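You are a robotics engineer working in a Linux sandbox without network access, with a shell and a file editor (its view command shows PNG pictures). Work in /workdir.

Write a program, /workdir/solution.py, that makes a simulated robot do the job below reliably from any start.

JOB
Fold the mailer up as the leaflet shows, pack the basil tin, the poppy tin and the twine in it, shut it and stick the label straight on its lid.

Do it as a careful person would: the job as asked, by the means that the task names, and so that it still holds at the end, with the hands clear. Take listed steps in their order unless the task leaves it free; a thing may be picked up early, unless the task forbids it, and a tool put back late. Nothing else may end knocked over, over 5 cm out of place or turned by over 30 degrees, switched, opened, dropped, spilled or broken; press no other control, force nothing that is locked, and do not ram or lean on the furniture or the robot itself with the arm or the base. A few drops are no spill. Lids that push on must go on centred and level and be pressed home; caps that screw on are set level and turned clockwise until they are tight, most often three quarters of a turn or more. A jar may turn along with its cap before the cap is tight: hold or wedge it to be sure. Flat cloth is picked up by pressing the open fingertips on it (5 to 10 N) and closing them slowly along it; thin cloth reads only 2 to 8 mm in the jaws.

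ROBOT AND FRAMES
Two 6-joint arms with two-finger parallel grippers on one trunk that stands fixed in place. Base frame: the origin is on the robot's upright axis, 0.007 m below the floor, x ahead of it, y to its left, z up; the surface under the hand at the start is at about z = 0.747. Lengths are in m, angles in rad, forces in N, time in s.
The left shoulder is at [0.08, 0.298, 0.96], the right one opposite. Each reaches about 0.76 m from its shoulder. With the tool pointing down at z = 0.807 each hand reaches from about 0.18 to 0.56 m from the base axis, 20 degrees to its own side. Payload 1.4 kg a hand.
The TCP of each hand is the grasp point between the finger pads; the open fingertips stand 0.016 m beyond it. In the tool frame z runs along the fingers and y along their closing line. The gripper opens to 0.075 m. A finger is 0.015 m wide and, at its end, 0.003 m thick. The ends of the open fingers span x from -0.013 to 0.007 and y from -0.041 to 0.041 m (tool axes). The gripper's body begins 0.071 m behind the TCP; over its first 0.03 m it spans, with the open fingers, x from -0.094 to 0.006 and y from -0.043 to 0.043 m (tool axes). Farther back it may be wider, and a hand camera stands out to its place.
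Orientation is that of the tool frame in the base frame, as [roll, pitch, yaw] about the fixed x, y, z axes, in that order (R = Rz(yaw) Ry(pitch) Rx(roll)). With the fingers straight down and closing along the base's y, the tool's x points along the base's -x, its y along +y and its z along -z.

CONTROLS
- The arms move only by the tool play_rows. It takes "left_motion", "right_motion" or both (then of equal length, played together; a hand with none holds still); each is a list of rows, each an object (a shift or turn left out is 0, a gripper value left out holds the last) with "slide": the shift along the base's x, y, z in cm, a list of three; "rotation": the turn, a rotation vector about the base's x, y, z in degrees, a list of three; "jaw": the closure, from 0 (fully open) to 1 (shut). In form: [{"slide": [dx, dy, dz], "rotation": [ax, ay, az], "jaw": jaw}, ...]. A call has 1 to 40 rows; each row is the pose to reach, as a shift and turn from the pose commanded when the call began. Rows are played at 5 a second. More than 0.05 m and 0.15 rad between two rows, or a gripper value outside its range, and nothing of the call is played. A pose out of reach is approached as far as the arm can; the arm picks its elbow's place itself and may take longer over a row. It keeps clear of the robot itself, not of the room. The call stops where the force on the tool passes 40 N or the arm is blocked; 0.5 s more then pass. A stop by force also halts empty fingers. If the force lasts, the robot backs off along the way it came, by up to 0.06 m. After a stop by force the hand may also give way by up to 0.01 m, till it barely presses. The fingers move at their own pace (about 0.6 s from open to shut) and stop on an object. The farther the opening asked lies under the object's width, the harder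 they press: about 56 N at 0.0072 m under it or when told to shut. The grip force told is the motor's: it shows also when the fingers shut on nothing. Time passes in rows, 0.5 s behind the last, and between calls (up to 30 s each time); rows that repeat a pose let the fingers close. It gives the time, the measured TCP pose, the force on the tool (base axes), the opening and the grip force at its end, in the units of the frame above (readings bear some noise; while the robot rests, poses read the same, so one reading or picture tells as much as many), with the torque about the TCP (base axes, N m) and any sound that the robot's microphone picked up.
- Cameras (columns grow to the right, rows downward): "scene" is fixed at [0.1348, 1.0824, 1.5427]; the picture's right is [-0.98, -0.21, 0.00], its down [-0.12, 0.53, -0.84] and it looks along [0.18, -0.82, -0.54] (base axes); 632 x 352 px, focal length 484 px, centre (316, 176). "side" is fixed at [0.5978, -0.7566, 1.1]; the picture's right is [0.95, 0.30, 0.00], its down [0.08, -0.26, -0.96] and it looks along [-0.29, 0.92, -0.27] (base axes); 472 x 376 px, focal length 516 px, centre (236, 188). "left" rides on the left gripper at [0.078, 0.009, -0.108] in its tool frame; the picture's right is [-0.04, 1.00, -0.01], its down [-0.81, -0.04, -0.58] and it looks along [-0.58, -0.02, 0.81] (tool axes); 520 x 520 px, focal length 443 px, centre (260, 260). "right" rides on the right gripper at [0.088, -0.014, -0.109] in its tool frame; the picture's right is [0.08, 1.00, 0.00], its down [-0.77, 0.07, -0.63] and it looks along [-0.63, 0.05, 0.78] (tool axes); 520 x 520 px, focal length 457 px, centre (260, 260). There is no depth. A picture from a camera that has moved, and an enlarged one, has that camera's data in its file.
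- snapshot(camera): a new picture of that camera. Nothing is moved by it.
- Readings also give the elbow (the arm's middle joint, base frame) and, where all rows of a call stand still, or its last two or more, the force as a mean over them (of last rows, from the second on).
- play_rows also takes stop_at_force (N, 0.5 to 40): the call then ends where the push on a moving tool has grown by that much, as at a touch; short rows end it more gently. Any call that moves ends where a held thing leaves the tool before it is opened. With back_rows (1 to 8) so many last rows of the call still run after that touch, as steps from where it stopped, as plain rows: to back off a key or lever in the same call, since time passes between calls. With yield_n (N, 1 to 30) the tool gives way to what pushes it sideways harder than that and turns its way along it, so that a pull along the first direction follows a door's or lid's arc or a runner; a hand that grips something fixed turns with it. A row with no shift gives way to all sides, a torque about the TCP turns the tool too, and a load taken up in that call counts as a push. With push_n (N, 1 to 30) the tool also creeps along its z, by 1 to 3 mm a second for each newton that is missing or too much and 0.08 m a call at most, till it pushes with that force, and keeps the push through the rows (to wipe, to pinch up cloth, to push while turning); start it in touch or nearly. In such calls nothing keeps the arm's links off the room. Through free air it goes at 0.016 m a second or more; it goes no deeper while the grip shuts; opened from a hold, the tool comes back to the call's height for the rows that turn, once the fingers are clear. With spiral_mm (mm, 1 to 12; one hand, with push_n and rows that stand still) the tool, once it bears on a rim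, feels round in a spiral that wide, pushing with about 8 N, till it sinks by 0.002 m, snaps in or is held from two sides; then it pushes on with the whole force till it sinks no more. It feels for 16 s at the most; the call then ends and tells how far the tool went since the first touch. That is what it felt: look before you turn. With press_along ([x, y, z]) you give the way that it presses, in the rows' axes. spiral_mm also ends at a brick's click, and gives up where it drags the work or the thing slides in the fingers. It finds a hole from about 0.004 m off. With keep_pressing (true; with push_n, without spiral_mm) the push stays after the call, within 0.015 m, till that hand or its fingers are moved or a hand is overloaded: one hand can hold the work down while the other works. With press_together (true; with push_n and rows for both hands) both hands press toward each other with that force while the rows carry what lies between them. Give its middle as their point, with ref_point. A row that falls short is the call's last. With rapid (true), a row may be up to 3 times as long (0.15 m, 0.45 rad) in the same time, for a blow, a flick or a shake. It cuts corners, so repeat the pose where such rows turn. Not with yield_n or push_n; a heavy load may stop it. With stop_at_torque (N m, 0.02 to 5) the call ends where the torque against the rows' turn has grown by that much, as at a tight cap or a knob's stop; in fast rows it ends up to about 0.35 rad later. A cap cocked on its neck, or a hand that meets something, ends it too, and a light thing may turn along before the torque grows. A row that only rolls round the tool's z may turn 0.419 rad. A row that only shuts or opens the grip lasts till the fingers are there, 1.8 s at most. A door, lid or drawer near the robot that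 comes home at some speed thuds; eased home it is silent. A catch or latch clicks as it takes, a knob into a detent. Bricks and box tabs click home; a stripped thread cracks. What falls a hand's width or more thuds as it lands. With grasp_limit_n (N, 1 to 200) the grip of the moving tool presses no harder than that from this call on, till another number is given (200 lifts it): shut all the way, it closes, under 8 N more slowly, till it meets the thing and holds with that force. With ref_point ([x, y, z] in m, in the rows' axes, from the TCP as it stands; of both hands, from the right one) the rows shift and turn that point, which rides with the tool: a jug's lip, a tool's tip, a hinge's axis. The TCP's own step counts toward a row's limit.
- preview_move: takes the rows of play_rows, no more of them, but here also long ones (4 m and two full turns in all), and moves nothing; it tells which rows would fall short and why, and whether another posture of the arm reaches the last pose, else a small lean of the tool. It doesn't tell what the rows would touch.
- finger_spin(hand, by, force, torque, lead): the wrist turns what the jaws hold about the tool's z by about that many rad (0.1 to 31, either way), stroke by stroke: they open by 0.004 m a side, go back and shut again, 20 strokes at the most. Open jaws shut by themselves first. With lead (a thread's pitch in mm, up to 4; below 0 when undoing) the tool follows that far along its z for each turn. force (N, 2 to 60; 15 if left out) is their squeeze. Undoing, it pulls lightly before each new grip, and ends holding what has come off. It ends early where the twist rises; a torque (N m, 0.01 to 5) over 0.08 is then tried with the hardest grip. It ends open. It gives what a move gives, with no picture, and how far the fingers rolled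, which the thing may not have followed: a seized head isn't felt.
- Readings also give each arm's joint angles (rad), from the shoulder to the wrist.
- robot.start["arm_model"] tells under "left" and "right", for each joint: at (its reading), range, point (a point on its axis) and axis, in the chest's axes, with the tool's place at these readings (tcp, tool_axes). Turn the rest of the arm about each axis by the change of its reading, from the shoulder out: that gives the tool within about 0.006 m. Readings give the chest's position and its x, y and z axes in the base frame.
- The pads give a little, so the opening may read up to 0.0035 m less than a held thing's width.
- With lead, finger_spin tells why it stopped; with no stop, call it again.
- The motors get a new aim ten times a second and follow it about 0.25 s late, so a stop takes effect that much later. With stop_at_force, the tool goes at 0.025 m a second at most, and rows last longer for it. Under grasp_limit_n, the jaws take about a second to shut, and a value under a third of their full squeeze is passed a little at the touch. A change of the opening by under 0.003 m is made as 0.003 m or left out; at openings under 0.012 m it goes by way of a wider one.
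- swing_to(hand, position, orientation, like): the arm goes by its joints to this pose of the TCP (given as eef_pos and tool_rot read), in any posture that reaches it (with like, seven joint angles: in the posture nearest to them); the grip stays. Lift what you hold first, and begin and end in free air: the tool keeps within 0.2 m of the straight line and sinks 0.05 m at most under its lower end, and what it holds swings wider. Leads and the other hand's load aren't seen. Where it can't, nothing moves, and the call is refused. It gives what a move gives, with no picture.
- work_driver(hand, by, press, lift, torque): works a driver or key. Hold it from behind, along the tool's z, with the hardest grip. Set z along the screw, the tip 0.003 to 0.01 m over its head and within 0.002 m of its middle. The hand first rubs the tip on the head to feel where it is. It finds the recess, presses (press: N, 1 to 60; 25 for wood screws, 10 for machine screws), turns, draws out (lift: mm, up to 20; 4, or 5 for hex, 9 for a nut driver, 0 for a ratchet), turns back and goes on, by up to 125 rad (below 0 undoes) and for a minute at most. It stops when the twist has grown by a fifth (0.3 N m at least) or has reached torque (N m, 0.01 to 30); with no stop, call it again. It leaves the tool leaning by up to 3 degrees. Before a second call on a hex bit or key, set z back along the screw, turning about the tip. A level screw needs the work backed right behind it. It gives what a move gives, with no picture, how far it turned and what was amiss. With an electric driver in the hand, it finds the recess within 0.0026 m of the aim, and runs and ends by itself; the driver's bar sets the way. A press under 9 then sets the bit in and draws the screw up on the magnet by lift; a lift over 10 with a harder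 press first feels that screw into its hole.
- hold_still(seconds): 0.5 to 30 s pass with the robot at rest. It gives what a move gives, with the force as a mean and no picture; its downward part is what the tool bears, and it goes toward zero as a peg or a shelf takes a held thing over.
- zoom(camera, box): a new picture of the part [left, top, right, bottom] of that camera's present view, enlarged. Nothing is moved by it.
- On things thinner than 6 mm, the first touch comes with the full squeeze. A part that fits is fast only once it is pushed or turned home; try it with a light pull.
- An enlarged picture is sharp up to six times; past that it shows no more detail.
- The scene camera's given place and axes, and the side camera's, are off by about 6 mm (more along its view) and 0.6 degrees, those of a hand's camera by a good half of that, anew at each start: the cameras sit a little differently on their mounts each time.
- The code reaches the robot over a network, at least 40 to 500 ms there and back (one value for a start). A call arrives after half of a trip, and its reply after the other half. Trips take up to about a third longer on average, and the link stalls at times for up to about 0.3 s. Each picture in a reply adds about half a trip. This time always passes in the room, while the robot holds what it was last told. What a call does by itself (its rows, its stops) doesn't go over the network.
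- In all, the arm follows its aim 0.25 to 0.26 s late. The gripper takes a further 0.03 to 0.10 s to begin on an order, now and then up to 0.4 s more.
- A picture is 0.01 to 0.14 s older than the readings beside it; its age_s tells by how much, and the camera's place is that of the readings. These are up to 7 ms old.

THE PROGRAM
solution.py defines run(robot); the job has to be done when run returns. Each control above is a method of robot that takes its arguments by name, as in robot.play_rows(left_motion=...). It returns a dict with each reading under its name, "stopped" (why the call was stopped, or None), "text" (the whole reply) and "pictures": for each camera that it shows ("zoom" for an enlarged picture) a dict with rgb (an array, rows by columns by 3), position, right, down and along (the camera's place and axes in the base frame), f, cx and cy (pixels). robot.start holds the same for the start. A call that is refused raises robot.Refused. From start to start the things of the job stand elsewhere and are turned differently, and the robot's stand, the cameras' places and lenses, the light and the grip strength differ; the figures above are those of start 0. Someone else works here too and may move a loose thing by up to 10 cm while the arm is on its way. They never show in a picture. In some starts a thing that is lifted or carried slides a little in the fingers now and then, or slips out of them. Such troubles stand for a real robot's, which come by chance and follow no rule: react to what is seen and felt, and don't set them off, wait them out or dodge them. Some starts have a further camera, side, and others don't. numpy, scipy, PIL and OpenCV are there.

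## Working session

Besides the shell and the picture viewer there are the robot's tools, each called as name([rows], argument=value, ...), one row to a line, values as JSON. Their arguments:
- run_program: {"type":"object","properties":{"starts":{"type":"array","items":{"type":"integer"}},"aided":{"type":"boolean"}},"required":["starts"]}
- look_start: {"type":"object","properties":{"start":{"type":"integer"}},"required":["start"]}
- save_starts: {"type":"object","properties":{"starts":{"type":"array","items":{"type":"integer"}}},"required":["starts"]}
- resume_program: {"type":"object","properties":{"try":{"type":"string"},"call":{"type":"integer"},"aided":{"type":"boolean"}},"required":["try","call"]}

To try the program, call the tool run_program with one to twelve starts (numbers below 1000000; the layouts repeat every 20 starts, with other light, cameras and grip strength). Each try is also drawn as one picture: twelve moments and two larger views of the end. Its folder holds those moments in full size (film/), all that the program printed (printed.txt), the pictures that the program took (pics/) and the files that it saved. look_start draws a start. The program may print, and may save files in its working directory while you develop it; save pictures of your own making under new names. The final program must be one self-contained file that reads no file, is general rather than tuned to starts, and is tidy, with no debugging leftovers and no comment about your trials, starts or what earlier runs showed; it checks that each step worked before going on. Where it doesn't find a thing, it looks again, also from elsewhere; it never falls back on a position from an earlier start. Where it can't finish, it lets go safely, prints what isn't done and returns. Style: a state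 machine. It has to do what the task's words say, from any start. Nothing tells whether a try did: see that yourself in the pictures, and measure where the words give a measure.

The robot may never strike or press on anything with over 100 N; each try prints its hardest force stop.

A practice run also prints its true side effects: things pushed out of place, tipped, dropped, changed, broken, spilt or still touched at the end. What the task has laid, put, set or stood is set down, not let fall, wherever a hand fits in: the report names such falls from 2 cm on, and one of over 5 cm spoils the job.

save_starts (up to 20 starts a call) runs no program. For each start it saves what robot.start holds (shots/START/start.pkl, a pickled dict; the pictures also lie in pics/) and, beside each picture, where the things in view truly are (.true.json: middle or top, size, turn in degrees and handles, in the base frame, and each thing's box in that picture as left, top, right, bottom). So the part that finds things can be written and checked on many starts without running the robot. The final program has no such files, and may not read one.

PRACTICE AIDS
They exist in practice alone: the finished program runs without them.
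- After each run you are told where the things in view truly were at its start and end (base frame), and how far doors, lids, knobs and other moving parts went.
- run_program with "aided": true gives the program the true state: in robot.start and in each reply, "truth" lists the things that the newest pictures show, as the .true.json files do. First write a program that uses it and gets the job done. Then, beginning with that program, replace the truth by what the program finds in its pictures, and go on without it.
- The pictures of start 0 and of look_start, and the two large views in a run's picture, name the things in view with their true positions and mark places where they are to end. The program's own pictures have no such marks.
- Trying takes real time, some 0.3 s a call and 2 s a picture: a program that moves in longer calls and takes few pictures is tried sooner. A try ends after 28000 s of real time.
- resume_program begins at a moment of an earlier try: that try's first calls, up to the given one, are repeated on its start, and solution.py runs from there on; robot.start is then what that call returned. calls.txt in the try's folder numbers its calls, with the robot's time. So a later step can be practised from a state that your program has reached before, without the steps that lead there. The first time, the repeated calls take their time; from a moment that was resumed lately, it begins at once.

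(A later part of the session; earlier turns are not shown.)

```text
start 203: the program ran to its end; ended at 1612 s after 790 calls; force stops 1, the hardest at 40 N; side effects: none; picture: runs/084_start203/film.png
truly, at the start (base frame, m): mailer middle [0.465, -0.16, 0.736], turned -87.0 degrees; basil tin middle [0.578, 0.253, 0.744], turned -86.0 degrees; mailer inside top [0.469, -0.16, 0.737], turned -87.0 degrees; poppy tin middle [0.679, 0.151, 0.744], turned 71.0 degrees; twine middle [0.607, 0.117, 0.745], turned -59.0 degrees; label middle [0.678, -0.401, 0.809], turned -87.0 degrees; mailer front wall middle [0.384, -0.165, 0.736], turned to -0.0 degrees (shut 90.0, open 0.0); mailer right front ear middle [0.393, -0.288, 0.736], turned to -0.0 degrees (shut 90.0, open 0.0); mailer left front ear middle [0.378, -0.042, 0.736], turned to -0.0 degrees (shut 90.0, open 0.0); mailer right outer wall middle [0.473, -0.291, 0.736], turned to -0.0 degrees (shut 90.0, open 0.0); mailer left outer wall middle [0.458, -0.03, 0.736], turned to -0.0 degrees (shut 90.0, open 0.0); mailer right wall top middle [0.475, -0.322, 0.736], turned to 0.0 degrees (shut 90.0, open 0.0); mailer back wall middle [0.547, -0.155, 0.736], turned to -0.0 degrees (shut 90.0, open 0.0); mailer left wall top middle [0.456, 0.001, 0.736], turned to 0.0 degrees (shut 90.0, open 0.0); mailer right inner wall middle [0.477, -0.352, 0.736], turned to 0.0 degrees (shut 90.0, open 0.0); mailer right back ear middle [0.553, -0.279, 0.736], turned to 0.0 degrees (shut 90.0, open 0.0)
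truly, at the end (base frame, m): mailer middle [0.393, -0.023, 0.736], turned -91.0 degrees; mailer inside top [0.397, -0.024, 0.737], turned -91.0 degrees; poppy tin middle [0.411, 0.025, 0.747], turned 73.0 degrees; twine middle [0.378, -0.023, 0.748], turned -57.0 degrees; label middle [0.394, -0.044, 0.79], turned -93.0 degrees; mailer right wall top middle [0.391, -0.124, 0.791], turned to 80.7 degrees (shut 90.0, open 0.0); mailer right front ear middle [0.36, -0.123, 0.762], turned to 89.5 degrees (shut 90.0, open 0.0); mailer right outer wall middle [0.391, -0.127, 0.764], turned to 89.6 degrees (shut 90.0, open 0.0); mailer right inner wall middle [0.391, -0.12, 0.765], turned to 98.4 degrees (shut 90.0, open 0.0); mailer right lid wing middle [0.392, -0.115, 0.768], turned to 91.6 degrees (shut 90.0, open 0.0); mailer right back ear middle [0.421, -0.124, 0.762], turned to 89.5 degrees (shut 90.0, open 0.0); mailer left wall top middle [0.395, 0.077, 0.791], turned to 86.6 degrees (shut 90.0, open 0.0); mailer left front ear middle [0.365, 0.077, 0.762], turned to 89.5 degrees (shut 90.0, open 0.0); mailer left outer wall middle [0.395, 0.08, 0.764], turned to 89.5 degrees (shut 90.0, open 0.0)
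truly, parts that move: mailer front wall turns from 90 (shut) to 0 (open) degrees: -0 at the start, -0 to 161.1 on the way, 89.4 at the end; mailer right front ear turns from 90 (shut) to 0 (open) degrees: -0 at the start, -78.4 to 146.7 on the way, 89.5 at the end; mailer left front ear turns from 90 (shut) to 0 (open) degrees: -0 at the start, -78.4 to 151.1 on the way, 89.5 at the end; mailer right outer wall turns from 90 (shut) to 0 (open) degrees: -0 at the start, -0 to 90.4 on the way, 89.6 at the end; mailer left outer wall turns from 90 (shut) to 0 (open) degrees: -0 at the start, -0.1 to 91.8 on the way, 89.5 at the end; mailer right wall top turns from 90 (shut) to 0 (open) degrees: 0 at the start, -0.3 to 99.3 on the way, 80.7 at the end; mailer back wall turns from 90 (shut) to 0 (open) degrees: -0 at the start, -0 to 91.4 on the way, 91 at the end; mailer left wall top turns from 90 (shut) to 0 (open) degrees: 0 at the start, -0.1 to 97.6 on the way, 86.6 at the end
Trouble in packing the poppy tin: a move was stopped: stopped in row 2 (left hand): the force on the tool passed its limit at 40 N (the readings are from after the stop); the commanded pose is now the measured one
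Trouble in folding the lid's right wing in: the fingers missed the right wing
The label lies 2 mm and 2 degrees from its place.

start 204: the program ran to its end; ended at 1637 s after 755 calls; force stops 0; side effects: none; picture: runs/084_start204/film.png
truly, at the start (base frame, m): mailer middle [0.316, 0.078, 0.742], turned -110.0 degrees; basil tin middle [0.489, 0.293, 0.75], turned -170.0 degrees; mailer inside top [0.32, 0.076, 0.743], turned -110.0 degrees; poppy tin middle [0.461, 0.413, 0.75], turned -127.0 degrees; twine middle [0.321, 0.371, 0.75], turned -172.0 degrees; label middle [0.594, -0.246, 0.815], turned -115.0 degrees; mailer right outer wall middle [0.271, -0.045, 0.742], turned to -0.0 degrees (shut 90.0, open 0.0); mailer right wall top middle [0.26, -0.074, 0.742], turned to 0.0 degrees (shut 90.0, open 0.0); mailer right front ear middle [0.198, -0.011, 0.742], turned to -0.0 degrees (shut 90.0, open 0.0); mailer right inner wall middle [0.25, -0.103, 0.742], turned to 0.0 degrees (shut 90.0, open 0.0); mailer right back ear middle [0.349, -0.066, 0.742], turned to 0.0 degrees (shut 90.0, open 0.0); mailer front wall middle [0.24, 0.106, 0.742], turned to -0.0 degrees (shut 90.0, open 0.0); mailer back wall middle [0.393, 0.05, 0.742], turned to -0.0 degrees (shut 90.0, open 0.0); mailer left front ear middle [0.283, 0.221, 0.742], turned to -0.0 degrees (shut 90.0, open 0.0); mailer right lid wing middle [0.43, -0.083, 0.742], turned to 0.0 degrees (shut 90.0, open 0.0); mailer left wall top middle [0.372, 0.23, 0.742], turned to 0.0 degrees (shut 90.0, open 0.0)
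truly, at the end (base frame, m): mailer middle [0.377, -0.004, 0.742], turned -88.0 degrees; basil tin middle [0.387, -0.058, 0.753], turned -169.0 degrees; mailer inside top [0.381, -0.004, 0.743], turned -88.0 degrees; poppy tin middle [0.386, 0.044, 0.753], turned -109.0 degrees; twine middle [0.362, -0.005, 0.753], turned -124.0 degrees; label middle [0.376, -0.025, 0.796], turned -88.0 degrees; mailer right wall top middle [0.38, -0.104, 0.797], turned to 80.0 degrees (shut 90.0, open 0.0); mailer right front ear middle [0.349, -0.105, 0.768], turned to 89.5 degrees (shut 90.0, open 0.0); mailer left wall top middle [0.374, 0.096, 0.797], turned to 79.9 degrees (shut 90.0, open 0.0); mailer right outer wall middle [0.38, -0.107, 0.769], turned to 89.6 degrees (shut 90.0, open 0.0); mailer left front ear middle [0.344, 0.095, 0.768], turned to 89.5 degrees (shut 90.0, open 0.0); mailer right inner wall middle [0.379, -0.1, 0.771], turned to 99.1 degrees (shut 90.0, open 0.0); mailer left outer wall middle [0.374, 0.1, 0.769], turned to 89.6 degrees (shut 90.0, open 0.0); mailer right lid wing middle [0.38, -0.094, 0.774], turned to 93.7 degrees (shut 90.0, open 0.0); mailer left inner wall middle [0.374, 0.093, 0.771], turned to 99.2 degrees (shut 90.0, open 0.0); mailer right back ear middle [0.409, -0.103, 0.767], turned to 89.5 degrees (shut 90.0, open 0.0)
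truly, parts that move: mailer right outer wall turns from 90 (shut) to 0 (open) degrees: -0 at the start, -0 to 90.5 on the way, 89.6 at the end; mailer right wall top turns from 90 (shut) to 0 (open) degrees: 0 at the start, -0.4 to 99.5 on the way, 80 at the end; mailer right front ear turns from 90 (shut) to 0 (open) degrees: -0 at the start, -76.4 to 144.8 on the way, 89.5 at the end; mailer right inner wall turns from 90 (shut) to 0 (open) degrees: 0 at the start, 0 to 111.1 on the way, 99.1 at the end; mailer right back ear turns from 90 (shut) to 0 (open) degrees: 0 at the start, -3.1 to 152.5 on the way, 89.5 at the end; mailer front wall turns from 90 (shut) to 0 (open) degrees: -0 at the start, -0 to 160.5 on the way, 89.3 at the end; mailer back wall turns from 90 (shut) to 0 (open) degrees: -0 at the start, -0 to 91.4 on the way, 91.1 at the end; mailer left front ear turns from 90 (shut) to 0 (open) degrees: -0 at the start, -76.4 to 149.6 on the way, 89.5 at the end
The label lies 5 mm and 0 degrees from its place.

start 205: the program ran to its end; ended at 1608 s after 771 calls; force stops 0; side effects: none; picture: runs/084_start205/film.png
truly, at the start (base frame, m): mailer middle [0.347, -0.016, 0.74], turned -98.0 degrees; basil tin middle [0.513, 0.257, 0.747], turned -92.0 degrees; mailer inside top [0.351, -0.017, 0.741], turned -98.0 degrees; poppy tin middle [0.556, 0.124, 0.747], turned -176.0 degrees; twine middle [0.555, 0.344, 0.748], turned -14.0 degrees; label middle [0.518, -0.299, 0.813], turned -118.0 degrees; mailer left inner wall middle [0.374, 0.174, 0.74], turned to 0.0 degrees (shut 90.0, open 0.0); mailer left wall top middle [0.369, 0.144, 0.74], turned to 0.0 degrees (shut 90.0, open 0.0); mailer right outer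 wall middle [0.329, -0.146, 0.74], turned to -0.0 degrees (shut 90.0, open 0.0); mailer left outer wall middle [0.365, 0.113, 0.74], turned to -0.0 degrees (shut 90.0, open 0.0); mailer right front ear middle [0.251, -0.128, 0.74], turned to -0.0 degrees (shut 90.0, open 0.0); mailer right wall top middle [0.325, -0.177, 0.74], turned to 0.0 degrees (shut 90.0, open 0.0); mailer left front ear middle [0.285, 0.117, 0.74], turned to -0.0 degrees (shut 90.0, open 0.0); mailer front wall middle [0.267, -0.005, 0.74], turned to -0.0 degrees (shut 90.0, open 0.0); mailer right back ear middle [0.409, -0.15, 0.74], turned to 0.0 degrees (shut 90.0, open 0.0); mailer left back ear middle [0.443, 0.095, 0.74], turned to 0.0 degrees (shut 90.0, open 0.0)
truly, at the end (base frame, m): mailer middle [0.372, -0.029, 0.74], turned -88.0 degrees; basil tin middle [0.383, -0.073, 0.75], turned -107.0 degrees; mailer inside top [0.376, -0.029, 0.741], turned -88.0 degrees; poppy tin middle [0.386, 0.023, 0.75], turned -173.0 degrees; twine middle [0.36, -0.026, 0.751], turned -15.0 degrees; label middle [0.372, -0.049, 0.794], turned -87.0 degrees; mailer right wall top middle [0.375, -0.129, 0.795], turned to 80.8 degrees (shut 90.0, open 0.0); label feeder middle [0.553, -0.318, 0.776], turned -118.0 degrees; mailer right front ear middle [0.345, -0.13, 0.766], turned to 89.5 degrees (shut 90.0, open 0.0); mailer left wall top middle [0.369, 0.071, 0.795], turned to 80.5 degrees (shut 90.0, open 0.0); mailer right outer wall middle [0.375, -0.132, 0.767], turned to 89.6 degrees (shut 90.0, open 0.0); mailer left front ear middle [0.338, 0.07, 0.766], turned to 89.5 degrees (shut 90.0, open 0.0); mailer right inner wall middle [0.375, -0.125, 0.769], turned to 98.4 degrees (shut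 90.0, open 0.0); mailer right lid wing middle [0.376, -0.12, 0.772], turned to 92.9 degrees (shut 90.0, open 0.0); mailer left outer wall middle [0.369, 0.074, 0.767], turned to 89.6 degrees (shut 90.0, open 0.0); mailer left inner wall middle [0.369, 0.067, 0.769], turned to 98.6 degrees (shut 90.0, open 0.0)
truly, parts that move: mailer left inner wall turns from 90 (shut) to 0 (open) degrees: 0 at the start, 0 to 107.6 on the way, 98.6 at the end; mailer left wall top turns from 90 (shut) to 0 (open) degrees: 0 at the start, 0 to 96.5 on the way, 80.5 at the end; mailer right outer wall turns from 90 (shut) to 0 (open) degrees: -0 at the start, -0 to 90.4 on the way, 89.6 at the end; mailer left outer wall turns from 90 (shut) to 0 (open) degrees: -0 at the start, -0.1 to 92.4 on the way, 89.6 at the end; mailer right front ear turns from 90 (shut) to 0 (open) degrees: -0 at the start, -78.1 to 147.5 on the way, 89.5 at the end; mailer right wall top turns from 90 (shut) to 0 (open) degrees: 0 at the start, -0.3 to 98.7 on the way, 80.8 at the end; mailer left front ear turns from 90 (shut) to 0 (open) degrees: -0 at the start, -78.1 to 144.4 on the way, 89.5 at the end; mailer front wall turns from 90 (shut) to 0 (open) degrees: -0 at the start, -0 to 161 on the way, 89.4 at the end
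Trouble in folding the lid's right wing in: the fingers missed the right wing
The label lies 3 mm and 1 degrees from its place.

start 206: the program ran to its end; ended at 2027 s after 965 calls; force stops 2, the hardest at 41 N; side effects: none; picture: runs/084_start206/film.png
truly, at the start (base frame, m): mailer middle [0.388, 0.162, 0.747], turned -86.0 degrees; basil tin middle [0.44, 0.577, 0.754], turned -178.0 degrees; mailer inside top [0.392, 0.162, 0.748], turned -86.0 degrees; poppy tin middle [0.52, 0.435, 0.754], turned 171.0 degrees; twine middle [0.451, 0.35, 0.755], turned -159.0 degrees; label middle [0.636, -0.093, 0.82], turned -84.0 degrees; mailer right front ear middle [0.316, 0.033, 0.747], turned to -0.0 degrees (shut 90.0, open 0.0); mailer right outer wall middle [0.397, 0.031, 0.747], turned to -0.0 degrees (shut 90.0, open 0.0); mailer right wall top middle [0.399, 0.0, 0.747], turned to 0.0 degrees (shut 90.0, open 0.0); mailer right inner wall middle [0.401, -0.03, 0.747], turned to 0.0 degrees (shut 90.0, open 0.0); mailer front wall middle [0.307, 0.157, 0.747], turned to -0.0 degrees (shut 90.0, open 0.0); mailer left front ear middle [0.3, 0.28, 0.747], turned to -0.0 degrees (shut 90.0, open 0.0); mailer left inner wall middle [0.376, 0.354, 0.747], turned to 0.0 degrees (shut 90.0, open 0.0); mailer left wall top middle [0.378, 0.323, 0.747], turned to 0.0 degrees (shut 90.0, open 0.0); mailer left outer wall middle [0.38, 0.293, 0.747], turned to -0.0 degrees (shut 90.0, open 0.0); mailer right back ear middle [0.476, 0.044, 0.747], turned to 0.0 degrees (shut 90.0, open 0.0)
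truly, at the end (base frame, m): mailer middle [0.379, 0.003, 0.747], turned -87.0 degrees; basil tin middle [0.393, -0.042, 0.757], turned -167.0 degrees; mailer inside top [0.383, 0.003, 0.748], turned -87.0 degrees; poppy tin middle [0.388, 0.055, 0.757], turned -154.0 degrees; twine middle [0.364, 0.003, 0.758], turned -140.0 degrees; label middle [0.38, -0.017, 0.801], turned -85.0 degrees; mailer left wall top middle [0.373, 0.103, 0.802], turned to 80.5 degrees (shut 90.0, open 0.0); mailer right wall top middle [0.385, -0.097, 0.802], turned to 88.1 degrees (shut 90.0, open 0.0); mailer left front ear middle [0.342, 0.101, 0.773], turned to 89.5 degrees (shut 90.0, open 0.0); mailer right front ear middle [0.354, -0.099, 0.773], turned to 89.5 degrees (shut 90.0, open 0.0); mailer left outer wall middle [0.372, 0.106, 0.774], turned to 89.6 degrees (shut 90.0, open 0.0); mailer right outer wall middle [0.385, -0.1, 0.774], turned to 89.5 degrees (shut 90.0, open 0.0); mailer left inner wall middle [0.373, 0.099, 0.776], turned to 98.6 degrees (shut 90.0, open 0.0); mailer right inner wall middle [0.384, -0.093, 0.775], turned to 91.1 degrees (shut 90.0, open 0.0); mailer left lid wing middle [0.374, 0.09, 0.78], turned to 103.2 degrees (shut 90.0, open 0.0); mailer left back ear middle [0.402, 0.105, 0.772], turned to 89.5 degrees (shut 90.0, open 0.0)
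truly, parts that move: mailer right front ear turns from 90 (shut) to 0 (open) degrees: -0 at the start, -76.5 to 144.8 on the way, 89.5 at the end; mailer right outer wall turns from 90 (shut) to 0 (open) degrees: -0 at the start, -0 to 90.5 on the way, 89.5 at the end; mailer right wall top turns from 90 (shut) to 0 (open) degrees: 0 at the start, -0.3 to 99.5 on the way, 88.1 at the end; mailer right inner wall turns from 90 (shut) to 0 (open) degrees: 0 at the start, 0 to 110.8 on the way, 91.1 at the end; mailer front wall turns from 90 (shut) to 0 (open) degrees: -0 at the start, -0 to 160.6 on the way, 89.4 at the end; mailer left front ear turns from 90 (shut) to 0 (open) degrees: -0 at the start, -76.5 to 147.8 on the way, 89.5 at the end; mailer left inner wall turns from 90 (shut) to 0 (open) degrees: 0 at the start, 0 to 111.4 on the way, 98.6 at the end; mailer left wall top turns from 90 (shut) to 0 (open) degrees: 0 at the start, -0.1 to 97.4 on the way, 80.5 at the end
Trouble in closing the left side: a move was stopped: stopped in row 2 (left hand): the force on the tool passed its limit at 41 N (the readings are from after the stop); the commanded pose is now the measured one
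Trouble in closing the left side: the mailer can't be made out
Trouble in closing the left side: a move was stopped: stopped in row 2 (left hand): the force on the tool passed its limit at 41 N (the readings are from after the stop); the commanded pose is now the measured one
Trouble in packing the basil tin: the basil tin has moved
The label lies 3 mm and 1 degrees from its place.

start 207: the program ran to its end; ended at 1948 s after 828 calls; force stops 0; side effects: none; picture: runs/084_start207/film.png
truly, at the start (base frame, m): mailer middle [0.33, -0.185, 0.741], turned -111.0 degrees; basil tin middle [0.343, 0.053, 0.749], turned 91.0 degrees; mailer inside top [0.334, -0.186, 0.743], turned -111.0 degrees; poppy tin middle [0.516, 0.036, 0.749], turned 156.0 degrees; twine middle [0.598, 0.068, 0.75], turned -89.0 degrees; label middle [0.463, -0.467, 0.815], turned -70.0 degrees; mailer right back ear middle [0.362, -0.329, 0.741], turned to 0.0 degrees (shut 90.0, open 0.0); mailer right outer wall middle [0.284, -0.307, 0.741], turned to -0.0 degrees (shut 90.0, open 0.0); mailer right wall top middle [0.274, -0.336, 0.741], turned to 0.0 degrees (shut 90.0, open 0.0); mailer back wall middle [0.407, -0.213, 0.741], turned to -0.0 degrees (shut 90.0, open 0.0); mailer right lid wing middle [0.443, -0.347, 0.741], turned to 0.0 degrees (shut 90.0, open 0.0); mailer right inner wall middle [0.263, -0.365, 0.741], turned to 0.0 degrees (shut 90.0, open 0.0); mailer right front ear middle [0.212, -0.272, 0.741], turned to -0.0 degrees (shut 90.0, open 0.0); mailer lid middle [0.482, -0.241, 0.741], turned to -0.0 degrees (shut 90.0, open 0.0); mailer front wall middle [0.254, -0.156, 0.741], turned to -0.0 degrees (shut 90.0, open 0.0);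 label feeder middle [0.501, -0.453, 0.777], turned -70.0 degrees
truly, at the end (base frame, m): mailer middle [0.365, -0.029, 0.741], turned -89.0 degrees; basil tin middle [0.388, -0.074, 0.752], turned 118.0 degrees; mailer inside top [0.369, -0.029, 0.743], turned -89.0 degrees; poppy tin middle [0.391, 0.018, 0.752], turned 154.0 degrees; twine middle [0.358, -0.028, 0.753], turned -90.0 degrees; label middle [0.366, -0.049, 0.796], turned -89.0 degrees; label feeder middle [0.501, -0.453, 0.777], turned -70.0 degrees; mailer right wall top middle [0.367, -0.129, 0.797], turned to 80.2 degrees (shut 90.0, open 0.0); mailer right front ear middle [0.335, -0.13, 0.769], turned to 89.4 degrees (shut 90.0, open 0.0); mailer right outer wall middle [0.367, -0.133, 0.769], turned to 89.6 degrees (shut 90.0, open 0.0); mailer right inner wall middle [0.367, -0.126, 0.771], turned to 98.9 degrees (shut 90.0, open 0.0); mailer right lid wing middle [0.368, -0.119, 0.774], turned to 96.3 degrees (shut 90.0, open 0.0); mailer right back ear middle [0.397, -0.129, 0.767], turned to 89.5 degrees (shut 90.0, open 0.0); mailer left front ear middle [0.286, 0.08, 0.766], turned to -63.2 degrees (shut 90.0, open 0.0); mailer left wall top middle [0.363, 0.071, 0.796], turned to 93.7 degrees (shut 90.0, open 0.0); mailer left outer wall middle [0.363, 0.074, 0.769], turned to 89.5 degrees (shut 90.0, open 0.0)
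truly, parts that move: mailer right back ear turns from 90 (shut) to 0 (open) degrees: 0 at the start, -2.1 to 154.5 on the way, 89.5 at the end; mailer right outer wall turns from 90 (shut) to 0 (open) degrees: -0 at the start, -0 to 90.5 on the way, 89.6 at the end; mailer right wall top turns from 90 (shut) to 0 (open) degrees: 0 at the start, -0.3 to 91.7 on the way, 80.2 at the end; mailer back wall turns from 90 (shut) to 0 (open) degrees: -0 at the start, -0 to 91.4 on the way, 91.1 at the end; mailer right lid wing turns from 90 (shut) to 0 (open) degrees: 0 at the start, 0 to 172 on the way, 96.3 at the end; mailer right inner wall turns from 90 (shut) to 0 (open) degrees: 0 at the start, 0 to 100.1 on the way, 98.9 at the end; mailer right front ear turns from 90 (shut) to 0 (open) degrees: -0 at the start, -77.8 to 145.3 on the way, 89.4 at the end; mailer lid turns from 90 (shut) to 0 (open) degrees: -0 at the start, -2.3 to 91.5 on the way, 91.5 at the end
The label lies 5 mm and 1 degrees from its place.

start 208: the program ran to its end; ended at 1547 s after 789 calls; force stops 0; side effects: none; picture: runs/084_start208/film.png
truly, at the start (base frame, m): mailer middle [0.33, 0.018, 0.738], turned -101.0 degrees; basil tin middle [0.263, 0.258, 0.745], turned 45.0 degrees; mailer inside top [0.334, 0.017, 0.74], turned -101.0 degrees; poppy tin middle [0.381, 0.295, 0.745], turned -13.0 degrees; twine middle [0.615, 0.238, 0.747], turned 51.0 degrees; label middle [0.423, -0.281, 0.812], turned -112.0 degrees; mailer right outer wall middle [0.305, -0.111, 0.738], turned to -0.0 degrees (shut 90.0, open 0.0); mailer right wall top middle [0.299, -0.141, 0.738], turned to 0.0 degrees (shut 90.0, open 0.0); mailer right back ear middle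 [0.385, -0.119, 0.738], turned to 0.0 degrees (shut 90.0, open 0.0); mailer right inner wall middle [0.293, -0.171, 0.738], turned to 0.0 degrees (shut 90.0, open 0.0); mailer right front ear middle [0.227, -0.088, 0.738], turned to -0.0 degrees (shut 90.0, open 0.0); mailer back wall middle [0.41, 0.002, 0.738], turned to -0.0 degrees (shut 90.0, open 0.0); mailer front wall middle [0.25, 0.033, 0.738], turned to -0.0 degrees (shut 90.0, open 0.0); mailer right lid wing middle [0.468, -0.123, 0.738], turned to 0.0 degrees (shut 90.0, open 0.0); mailer lid middle [0.488, -0.013, 0.738], turned to -0.0 degrees (shut 90.0, open 0.0); mailer left front ear middle [0.275, 0.154, 0.738], turned to -0.0 degrees (shut 90.0, open 0.0)
truly, at the end (base frame, m): mailer middle [0.378, -0.006, 0.738], turned -88.0 degrees; basil tin middle [0.388, -0.061, 0.748], turned 14.0 degrees; mailer inside top [0.382, -0.006, 0.74], turned -88.0 degrees; poppy tin middle [0.396, 0.041, 0.748], turned -7.0 degrees; twine middle [0.364, -0.008, 0.75], turned 47.0 degrees; label middle [0.378, -0.028, 0.793], turned -87.0 degrees; label feeder middle [0.461, -0.296, 0.774], turned -112.0 degrees; mailer left wall top middle [0.374, 0.094, 0.794], turned to 80.6 degrees (shut 90.0, open 0.0); mailer right wall top middle [0.382, -0.106, 0.794], turned to 80.4 degrees (shut 90.0, open 0.0); mailer left front ear middle [0.343, 0.093, 0.765], turned to 89.5 degrees (shut 90.0, open 0.0); mailer right front ear middle [0.351, -0.107, 0.765], turned to 89.5 degrees (shut 90.0, open 0.0); mailer left outer wall middle [0.374, 0.097, 0.766], turned to 89.6 degrees (shut 90.0, open 0.0); mailer right outer wall middle [0.382, -0.11, 0.766], turned to 89.6 degrees (shut 90.0, open 0.0); mailer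 left inner wall middle [0.374, 0.09, 0.768], turned to 98.5 degrees (shut 90.0, open 0.0); mailer right inner wall middle [0.382, -0.102, 0.768], turned to 98.7 degrees (shut 90.0, open 0.0); mailer left lid wing middle [0.375, 0.081, 0.772], turned to 103.2 degrees (shut 90.0, open 0.0)
truly, parts that move: mailer right outer wall turns from 90 (shut) to 0 (open) degrees: -0 at the start, -0 to 90.5 on the way, 89.6 at the end; mailer right wall top turns from 90 (shut) to 0 (open) degrees: 0 at the start, -0.3 to 99.2 on the way, 80.4 at the end; mailer right back ear turns from 90 (shut) to 0 (open) degrees: 0 at the start, -3.2 to 155 on the way, 89.5 at the end; mailer right inner wall turns from 90 (shut) to 0 (open) degrees: 0 at the start, 0 to 110.8 on the way, 98.7 at the end; mailer right front ear turns from 90 (shut) to 0 (open) degrees: -0 at the start, -74.9 to 147.3 on the way, 89.5 at the end; mailer back wall turns from 90 (shut) to 0 (open) degrees: -0 at the start, -0 to 91.4 on the way, 91 at the end; mailer front wall turns from 90 (shut) to 0 (open) degrees: -0 at the start, -0 to 160.1 on the way, 89.4 at the end; mailer right lid wing turns from 90 (shut) to 0 (open) degrees: 0 at the start, 0 to 172 on the way, 93.4 at the end
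Trouble in making room beside the blank: the poppy tin has moved
The label lies 3 mm and 1 degrees from its place.

start 209: the program ran to its end; ended at 1567 s after 768 calls; force stops 0; side effects: none; picture: runs/084_start209/film.png
truly, at the start (base frame, m): mailer middle [0.257, 0.149, 0.744], turned -94.0 degrees; basil tin middle [0.422, 0.43, 0.751], turned -14.0 degrees; mailer inside top [0.261, 0.149, 0.745], turned -94.0 degrees; poppy tin middle [0.454, 0.338, 0.751], turned 88.0 degrees; twine middle [0.303, 0.492, 0.752], turned -102.0 degrees; label middle [0.492, -0.186, 0.817], turned -101.0 degrees; mailer right outer wall middle [0.247, 0.018, 0.744], turned to -0.0 degrees (shut 90.0, open 0.0); mailer left inner wall middle [0.27, 0.34, 0.744], turned to 0.0 degrees (shut 90.0, open 0.0); mailer left wall top middle [0.268, 0.31, 0.744], turned to 0.0 degrees (shut 90.0, open 0.0); mailer right wall top middle [0.245, -0.013, 0.744], turned to 0.0 degrees (shut 90.0, open 0.0); mailer right back ear middle [0.328, 0.02, 0.744], turned to 0.0 degrees (shut 90.0, open 0.0); mailer left outer wall middle [0.266, 0.279, 0.744], turned to -0.0 degrees (shut 90.0, open 0.0); mailer right inner wall middle [0.243, -0.043, 0.744], turned to 0.0 degrees (shut 90.0, open 0.0); mailer left back ear middle [0.345, 0.266, 0.744], turned to 0.0 degrees (shut 90.0, open 0.0); mailer right front ear middle [0.168, 0.031, 0.744], turned to -0.0 degrees (shut 90.0, open 0.0); mailer back wall middle [0.338, 0.143, 0.744], turned to -0.0 degrees (shut 90.0, open 0.0)
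truly, at the end (base frame, m): mailer middle [0.376, 0.025, 0.744], turned -88.0 degrees; basil tin middle [0.39, -0.025, 0.754], turned -29.0 degrees; mailer inside top [0.38, 0.025, 0.745], turned -88.0 degrees; poppy tin middle [0.388, 0.073, 0.754], turned 75.0 degrees; twine middle [0.361, 0.026, 0.755], turned -103.0 degrees; label middle [0.378, 0.005, 0.798], turned -88.0 degrees; mailer left wall top middle [0.373, 0.125, 0.799], turned to 80.2 degrees (shut 90.0, open 0.0); mailer left front ear middle [0.343, 0.124, 0.77], turned to 89.5 degrees (shut 90.0, open 0.0); mailer left outer wall middle [0.373, 0.129, 0.771], turned to 89.6 degrees (shut 90.0, open 0.0); mailer left inner wall middle [0.373, 0.121, 0.773], turned to 99.0 degrees (shut 90.0, open 0.0); mailer left lid wing middle [0.374, 0.113, 0.777], turned to 103.2 degrees (shut 90.0, open 0.0); mailer left back ear middle [0.403, 0.126, 0.769], turned to 89.5 degrees (shut 90.0, open 0.0); mailer right wall top middle [0.379, -0.075, 0.799], turned to 81.0 degrees (shut 90.0, open 0.0); mailer right front ear middle [0.348, -0.076, 0.77], turned to 89.5 degrees (shut 90.0, open 0.0); label feeder middle [0.532, -0.194, 0.78], turned -101.0 degrees; mailer right outer wall middle [0.379, -0.078, 0.771], turned to 89.6 degrees (shut 90.0, open 0.0)
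truly, parts that move: mailer right outer wall turns from 90 (shut) to 0 (open) degrees: -0 at the start, -0.1 to 90.4 on the way, 89.6 at the end; mailer left inner wall turns from 90 (shut) to 0 (open) degrees: 0 at the start, 0 to 100.1 on the way, 99 at the end; mailer left wall top turns from 90 (shut) to 0 (open) degrees: 0 at the start, -0.1 to 93.7 on the way, 80.2 at the end; mailer right wall top turns from 90 (shut) to 0 (open) degrees: 0 at the start, -0.3 to 98.6 on the way, 81 at the end; mailer right back ear turns from 90 (shut) to 0 (open) degrees: 0 at the start, -2.9 to 154.4 on the way, 89.5 at the end; mailer left outer wall turns from 90 (shut) to 0 (open) degrees: -0 at the start, -0.1 to 92.2 on the way, 89.6 at the end; mailer right inner wall turns from 90 (shut) to 0 (open) degrees: 0 at the start, 0 to 99.9 on the way, 98.2 at the end; mailer left back ear turns from 90 (shut) to 0 (open) degrees: 0 at the start, -4.4 to 155.4 on the way, 89.5 at the end
The label lies 1 mm and 1 degrees from its place.

start 210: the program ran to its end; ended at 479 s after 243 calls; force stops 0; side effects: none; picture: runs/084_start210/film.png
truly, at the start (base frame, m): mailer middle [0.388, 0.016, 0.733], turned -75.0 degrees; basil tin middle [0.21, 0.276, 0.741], turned -141.0 degrees; mailer inside top [0.392, 0.017, 0.735], turned -75.0 degrees; poppy tin middle [0.58, 0.314, 0.741], turned -111.0 degrees; twine middle [0.401, 0.288, 0.742], turned 75.0 degrees; label middle [0.481, -0.292, 0.807], turned -66.0 degrees; mailer right front ear middle [0.343, -0.125, 0.733], turned to -0.0 degrees (shut 90.0, open 0.0); mailer front wall middle [0.31, -0.006, 0.733], turned to -0.0 degrees (shut 90.0, open 0.0); mailer left inner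 wall middle [0.337, 0.201, 0.733], turned to 0.0 degrees (shut 90.0, open 0.0); mailer right outer wall middle [0.423, -0.111, 0.733], turned to -0.0 degrees (shut 90.0, open 0.0); mailer left wall top middle [0.345, 0.172, 0.733], turned to 0.0 degrees (shut 90.0, open 0.0); mailer right wall top middle [0.431, -0.141, 0.733], turned to 0.0 degrees (shut 90.0, open 0.0); mailer left outer wall middle [0.353, 0.142, 0.733], turned to -0.0 degrees (shut 90.0, open 0.0); mailer right inner wall middle [0.439, -0.17, 0.733], turned to 0.0 degrees (shut 90.0, open 0.0); mailer left front ear middle [0.278, 0.114, 0.733], turned to -0.0 degrees (shut 90.0, open 0.0); mailer left back ear middle [0.433, 0.156, 0.733], turned to 0.0 degrees (shut 90.0, open 0.0)
truly, at the end (base frame, m): mailer middle [0.388, 0.016, 0.733], turned -75.0 degrees; basil tin middle [0.21, 0.276, 0.741], turned -141.0 degrees; mailer inside top [0.392, 0.017, 0.735], turned -75.0 degrees; poppy tin middle [0.58, 0.314, 0.741], turned -111.0 degrees; twine middle [0.401, 0.288, 0.742], turned 75.0 degrees; label middle [0.481, -0.292, 0.807], turned -66.0 degrees; mailer left inner wall middle [0.337, 0.201, 0.733], turned to 0.0 degrees (shut 90.0, open 0.0); mailer left wall top middle [0.345, 0.172, 0.733], turned to 0.0 degrees (shut 90.0, open 0.0); label feeder middle [0.519, -0.275, 0.769], turned -66.0 degrees; mailer left outer wall middle [0.353, 0.142, 0.733], turned to -0.0 degrees (shut 90.0, open 0.0); mailer left front ear middle [0.278, 0.114, 0.733], turned to -0.0 degrees (shut 90.0, open 0.0); mailer left back ear middle [0.433, 0.156, 0.733], turned to 0.0 degrees (shut 90.0, open 0.0); mailer right front ear middle [0.343, -0.125, 0.733], turned to -0.0 degrees (shut 90.0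, open 0.0); mailer right inner wall middle [0.439, -0.17, 0.733], turned to 0.0 degrees (shut 90.0, open 0.0); mailer right wall top middle [0.431, -0.141, 0.733], turned to 0.0 degrees (shut 90.0, open 0.0); mailer left lid wing middle [0.515, 0.166, 0.733], turned to 0.0 degrees (shut 90.0, open 0.0)
truly, parts that move: mailer right front ear turns from 90 (shut) to 0 (open) degrees: -0 at the start, -0 to -0 on the way, -0 at the end; mailer front wall turns from 90 (shut) to 0 (open) degrees: -0 at the start, -0 to -0 on the way, -0 at the end; mailer left inner wall turns from 90 (shut) to 0 (open) degrees: 0 at the start, 0 to 0 on the way, 0 at the end; mailer right outer wall turns from 90 (shut) to 0 (open) degrees: -0 at the start, -0 to -0 on the way, -0 at the end; mailer left wall top turns from 90 (shut) to 0 (open) degrees: 0 at the start, 0 to 0 on the way, 0 at the end; mailer right wall top turns from 90 (shut) to 0 (open) degrees: 0 at the start, 0 to 0 on the way, 0 at the end; mailer left outer wall turns from 90 (shut) to 0 (open) degrees: -0 at the start, -0 to -0 on the way, -0 at the end; mailer right inner wall turns from 90 (shut) to 0 (open) degrees: 0 at the start, 0 to 0 on the way, 0 at the end
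Trouble in finding the things: not to be seen: basil tin
Trouble in finding the things: not to be seen: basil tin
Trouble in finding the things: not to be seen: basil tin
Not done: finding the things; making room beside the blank; laying the blank square; lifting the lid off the table; raising the front wall; raising the back wall; folding the right ears in; folding the left ears in; closing the left side; closing the right side; packing the basil tin; packing the poppy tin; packing the twine; folding the lid's right wing in; folding the lid's left wing and its flap in; shutting the lid; pressing the lid home; sticking the label on; pressing the label down

start 211: the program ran to its end; ended at 1491 s after 749 calls; force stops 0; side effects: none; picture: runs/084_start211/film.png
truly, at the start (base frame, m): mailer middle [0.361, -0.058, 0.743], turned -74.0 degrees; basil tin middle [0.692, 0.145, 0.751], turned -6.0 degrees; mailer inside top [0.365, -0.057, 0.744], turned -74.0 degrees; poppy tin middle [0.63, 0.215, 0.751], turned 133.0 degrees; twine middle [0.678, 0.315, 0.751], turned 63.0 degrees; label middle [0.569, -0.436, 0.816], turned -69.0 degrees; mailer front wall middle [0.283, -0.081, 0.743], turned to -0.0 degrees (shut 90.0, open 0.0); mailer right front ear middle [0.319, -0.2, 0.743], turned to -0.0 degrees (shut 90.0, open 0.0); mailer right outer wall middle [0.398, -0.184, 0.743], turned to -0.0 degrees (shut 90.0, open 0.0); mailer right wall top middle [0.406, -0.214, 0.743], turned to 0.0 degrees (shut 90.0, open 0.0); mailer right inner wall middle [0.415, -0.243, 0.743], turned to 0.0 degrees (shut 90.0, open 0.0); mailer back wall middle [0.439, -0.035, 0.743], turned to -0.0 degrees (shut 90.0, open 0.0); mailer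 right back ear middle [0.472, -0.154, 0.743], turned to 0.0 degrees (shut 90.0, open 0.0); mailer left front ear middle [0.249, 0.037, 0.743], turned to -0.0 degrees (shut 90.0, open 0.0); mailer left outer wall middle [0.324, 0.067, 0.743], turned to -0.0 degrees (shut 90.0, open 0.0); mailer left wall top middle [0.315, 0.097, 0.743], turned to 0.0 degrees (shut 90.0, open 0.0)
truly, at the end (base frame, m): mailer middle [0.378, -0.016, 0.743], turned -88.0 degrees; basil tin middle [0.392, -0.063, 0.754], turned -8.0 degrees; mailer inside top [0.382, -0.016, 0.744], turned -88.0 degrees; poppy tin middle [0.392, 0.032, 0.754], turned 136.0 degrees; twine middle [0.365, -0.015, 0.754], turned 64.0 degrees; label middle [0.382, -0.035, 0.797], turned -88.0 degrees; mailer right wall top middle [0.382, -0.117, 0.798], turned to 89.4 degrees (shut 90.0, open 0.0); mailer right front ear middle [0.352, -0.118, 0.769], turned to 89.5 degrees (shut 90.0, open 0.0); mailer right outer wall middle [0.382, -0.12, 0.771], turned to 89.5 degrees (shut 90.0, open 0.0); mailer right inner wall middle [0.382, -0.113, 0.771], turned to 89.8 degrees (shut 90.0, open 0.0); mailer right lid wing middle [0.382, -0.108, 0.776], turned to 91.7 degrees (shut 90.0, open 0.0); mailer right back ear middle [0.412, -0.115, 0.769], turned to 89.5 degrees (shut 90.0, open 0.0); mailer left wall top middle [0.374, 0.084, 0.799], turned to 80.3 degrees (shut 90.0, open 0.0); mailer left front ear middle [0.344, 0.082, 0.769], turned to 89.5 degrees (shut 90.0, open 0.0); mailer left outer wall middle [0.374, 0.087, 0.771], turned to 89.6 degrees (shut 90.0, open 0.0); label feeder middle [0.607, -0.422, 0.779], turned -69.0 degrees
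truly, parts that move: mailer front wall turns from 90 (shut) to 0 (open) degrees: -0 at the start, -0 to 161.2 on the way, 89.4 at the end; mailer right front ear turns from 90 (shut) to 0 (open) degrees: -0 at the start, -78.5 to 147.7 on the way, 89.5 at the end; mailer right outer wall turns from 90 (shut) to 0 (open) degrees: -0 at the start, -0.1 to 90.4 on the way, 89.5 at the end; mailer right wall top turns from 90 (shut) to 0 (open) degrees: 0 at the start, -0.3 to 99.3 on the way, 89.4 at the end; mailer right inner wall turns from 90 (shut) to 0 (open) degrees: 0 at the start, 0 to 104.1 on the way, 89.8 at the end; mailer back wall turns from 90 (shut) to 0 (open) degrees: -0 at the start, -0 to 104.1 on the way, 91 at the end; mailer right back ear turns from 90 (shut) to 0 (open) degrees: 0 at the start, -1.5 to 153.6 on the way, 89.5 at the end; mailer left front ear turns from 90 (shut) to 0 (open) degrees: -0 at the start, -78.5 to 150.8 on the way, 89.5 at the end
Trouble in folding the lid's right wing in: the fingers missed the right wing
The label lies 1 mm and 1 degrees from its place.
```

View /workdir/runs/084_start203/film.png

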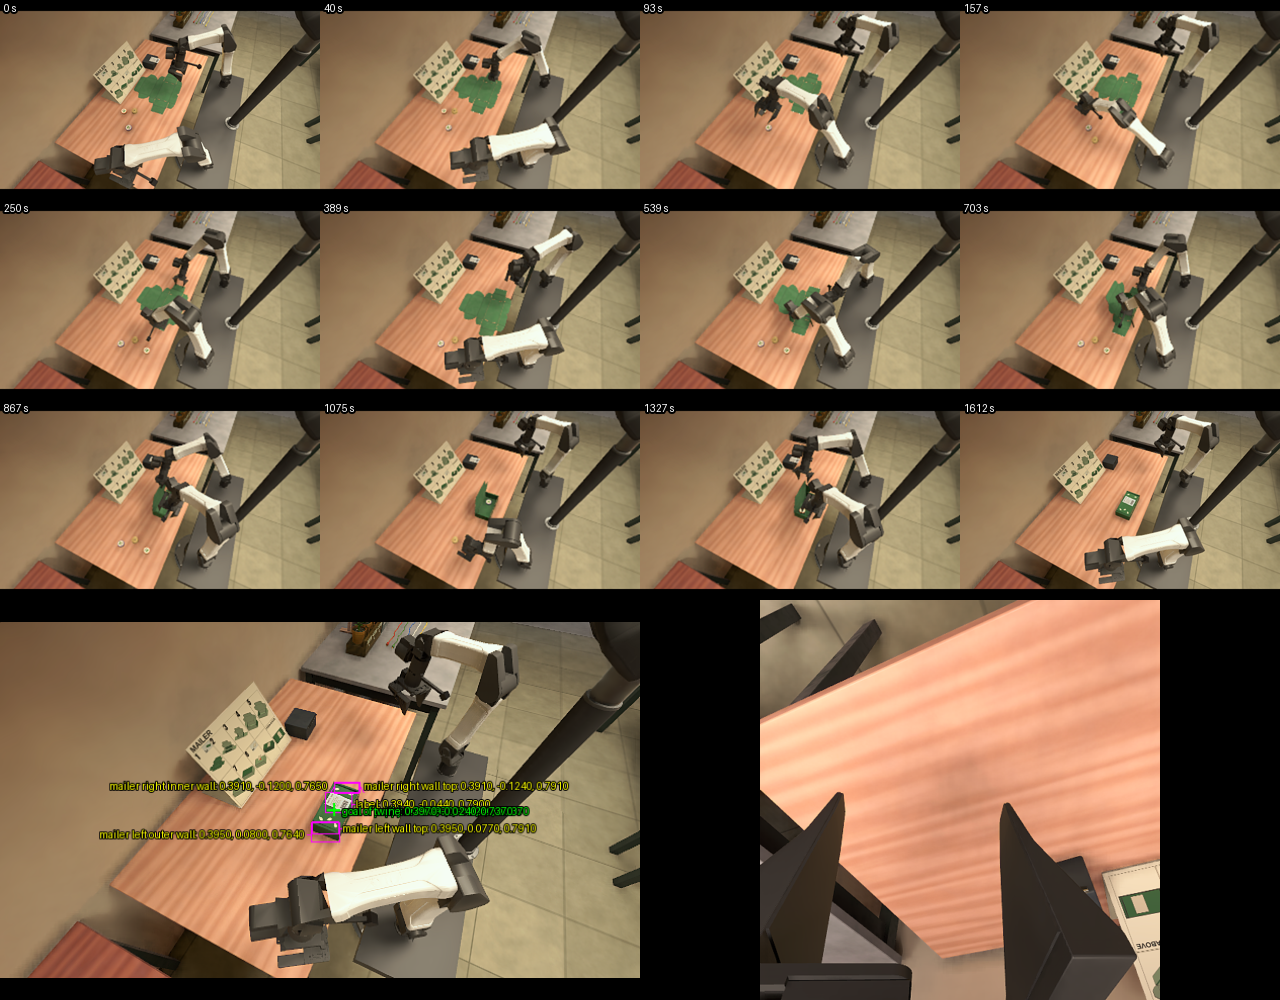

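```bash
cd /workdir; ls runs/084_start203; ls runs/084_start203/pics | wc -l; ls runs/084_start203/pics | head -8; head -20 runs/084_start203/calls.txt | cut -c1-200; ls runs/084_start210/pics | grep png | tr '\n' ' '; cat tools/mont.py
```

```text
calls.txt
film
film.png
pics
printed.txt
solution.py
264
000_left.json
000_left.png
000_right.json
000_right.png
000_scene.json
000_scene.png
000_side.json
000_side.png
1 0.1 s snapshot
2 3.8 s play_rows
3 3.9 s snapshot
4 4.2 s zoom
5 7.9 s play_rows
6 11.5 s play_rows
7 12.8 s hold_still
8 12.9 s snapshot
9 15.3 s play_rows
10 16.6 s hold_still
11 16.7 s snapshot
12 19.6 s play_rows
13 20.9 s hold_still
14 21.0 s snapshot
15 24.1 s play_rows
16 25.4 s hold_still
17 25.5 s snapshot
18 29.4 s play_rows
19 30.7 s hold_still
20 30.8 s snapshot
000_left.png 000_right.png 000_scene.png 000_side.png 001_scene.png 003_scene.png 004_zoom.png 008_right.png 011_right.png 015_right.png 019_right.png 023_right.png 027_right.png 030_right.png 036_left.png 039_left.png 043_left.png 047_left.png 050_left.png 054_left.png 058_left.png 061_left.png 065_left.png 069_left.png 073_left.png 077_left.png 081_left.png 085_left.png 089_left.png 094_left.png 098_left.png 104_scene.png 105_zoom.png 109_right.png 112_right.png 116_right.png 119_right.png 123_right.png 126_right.png 129_right.png 134_left.png 137_left.png 141_left.png 144_left.png 147_left.png 151_left.png 154_left.png 157_left.png 161_left.png 164_left.png 168_left.png 171_left.png 175_left.png 178_left.png 181_left.png 186_left.png 189_left.png 195_scene.png 196_zoom.png 199_right.png 202_right.png 206_right.png 209_right.png 212_right.png 216_right.png 219_right.png 223_left.png 226_left.png 230_left.png 233_left.png 236_left.png 239_left.png 243_left.png 246_left.png 249_left.png 252_left.png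 256_left.png 259_left.png 262_left.png 265_left.png 269_left.png 273_left.png 276_left.png import sys, cv2, numpy as np
def mont(files, out, cols=4, w=None, labels=None):
    ims=[cv2.imread(f) if isinstance(f,str) else f for f in files]
    if w:
        ims=[cv2.resize(i,(w,int(i.shape[0]*w/i.shape[1])),interpolation=cv2.INTER_AREA) for i in ims]
    H=max(i.shape[0] for i in ims); W=max(i.shape[1] for i in ims)
    rows=(len(ims)+cols-1)//cols
    M=np.zeros((rows*H,cols*W,3),np.uint8)
    for k,i in enumerate(ims):
        i=i.copy()
        t=labels[k] if labels else (files[k].split('/')[-1][:-4] if isinstance(files[k],str) else str(k))
        cv2.putText(i,t,(3,14),0,0.45,(0,0,0),3);cv2.putText(i,t,(3,14),0,0.45,(0,255,255),1)
        M[k//cols*H:k//cols*H+i.shape[0],k%cols*W:k%cols*W+i.shape[1]]=i
    cv2.imwrite(out,M)
if __name__=='__main__':
    mont(sys.argv[4:],sys.argv[1],int(sys.argv[2]),int(sys.argv[3]) or None)
```

```bash
cd /workdir; ls runs/084_start203/pics | grep png | tr '\n' ' ' | tail -c 900; echo; cd runs/084_start210/pics; python3 /workdir/tools/mont.py /workdir/v/a.png 4 380 065_left.png 069_left.png 073_left.png 077_left.png 081_left.png 085_left.png 089_left.png 094_left.png 098_left.png 003_scene.png 000_scene.png; grep -n "stop" ../../084_start203/calls.txt ../../084_start206/calls.txt | cut -c1-200
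```

```text
 348_left.png 349_right.png 372_left.png 373_right.png 382_left.png 383_right.png 412_left.png 413_right.png 442_left.png 443_right.png 452_left.png 453_right.png 459_left.png 460_right.png 483_left.png 484_right.png 496_left.png 497_right.png 507_left.png 508_right.png 528_left.png 529_right.png 535_left.png 536_right.png 540_left.png 543_left.png 566_left.png 570_left.png 571_right.png 575_left.png 578_left.png 595_left.png 596_right.png 600_left.png 603_left.png 624_left.png 628_left.png 629_right.png 633_left.png 636_left.png 656_left.png 660_left.png 661_right.png 668_left.png 669_right.png 687_left.png 688_right.png 695_left.png 696_right.png 710_left.png 711_right.png 719_left.png 720_right.png 745_left.png 746_right.png 768_left.png 769_right.png 785_left.png 786_right.png 790_right.png 793_right.png 810_left.png 833_left.png 834_right.png 838_left.png 849_left.png 850_right.png 
```

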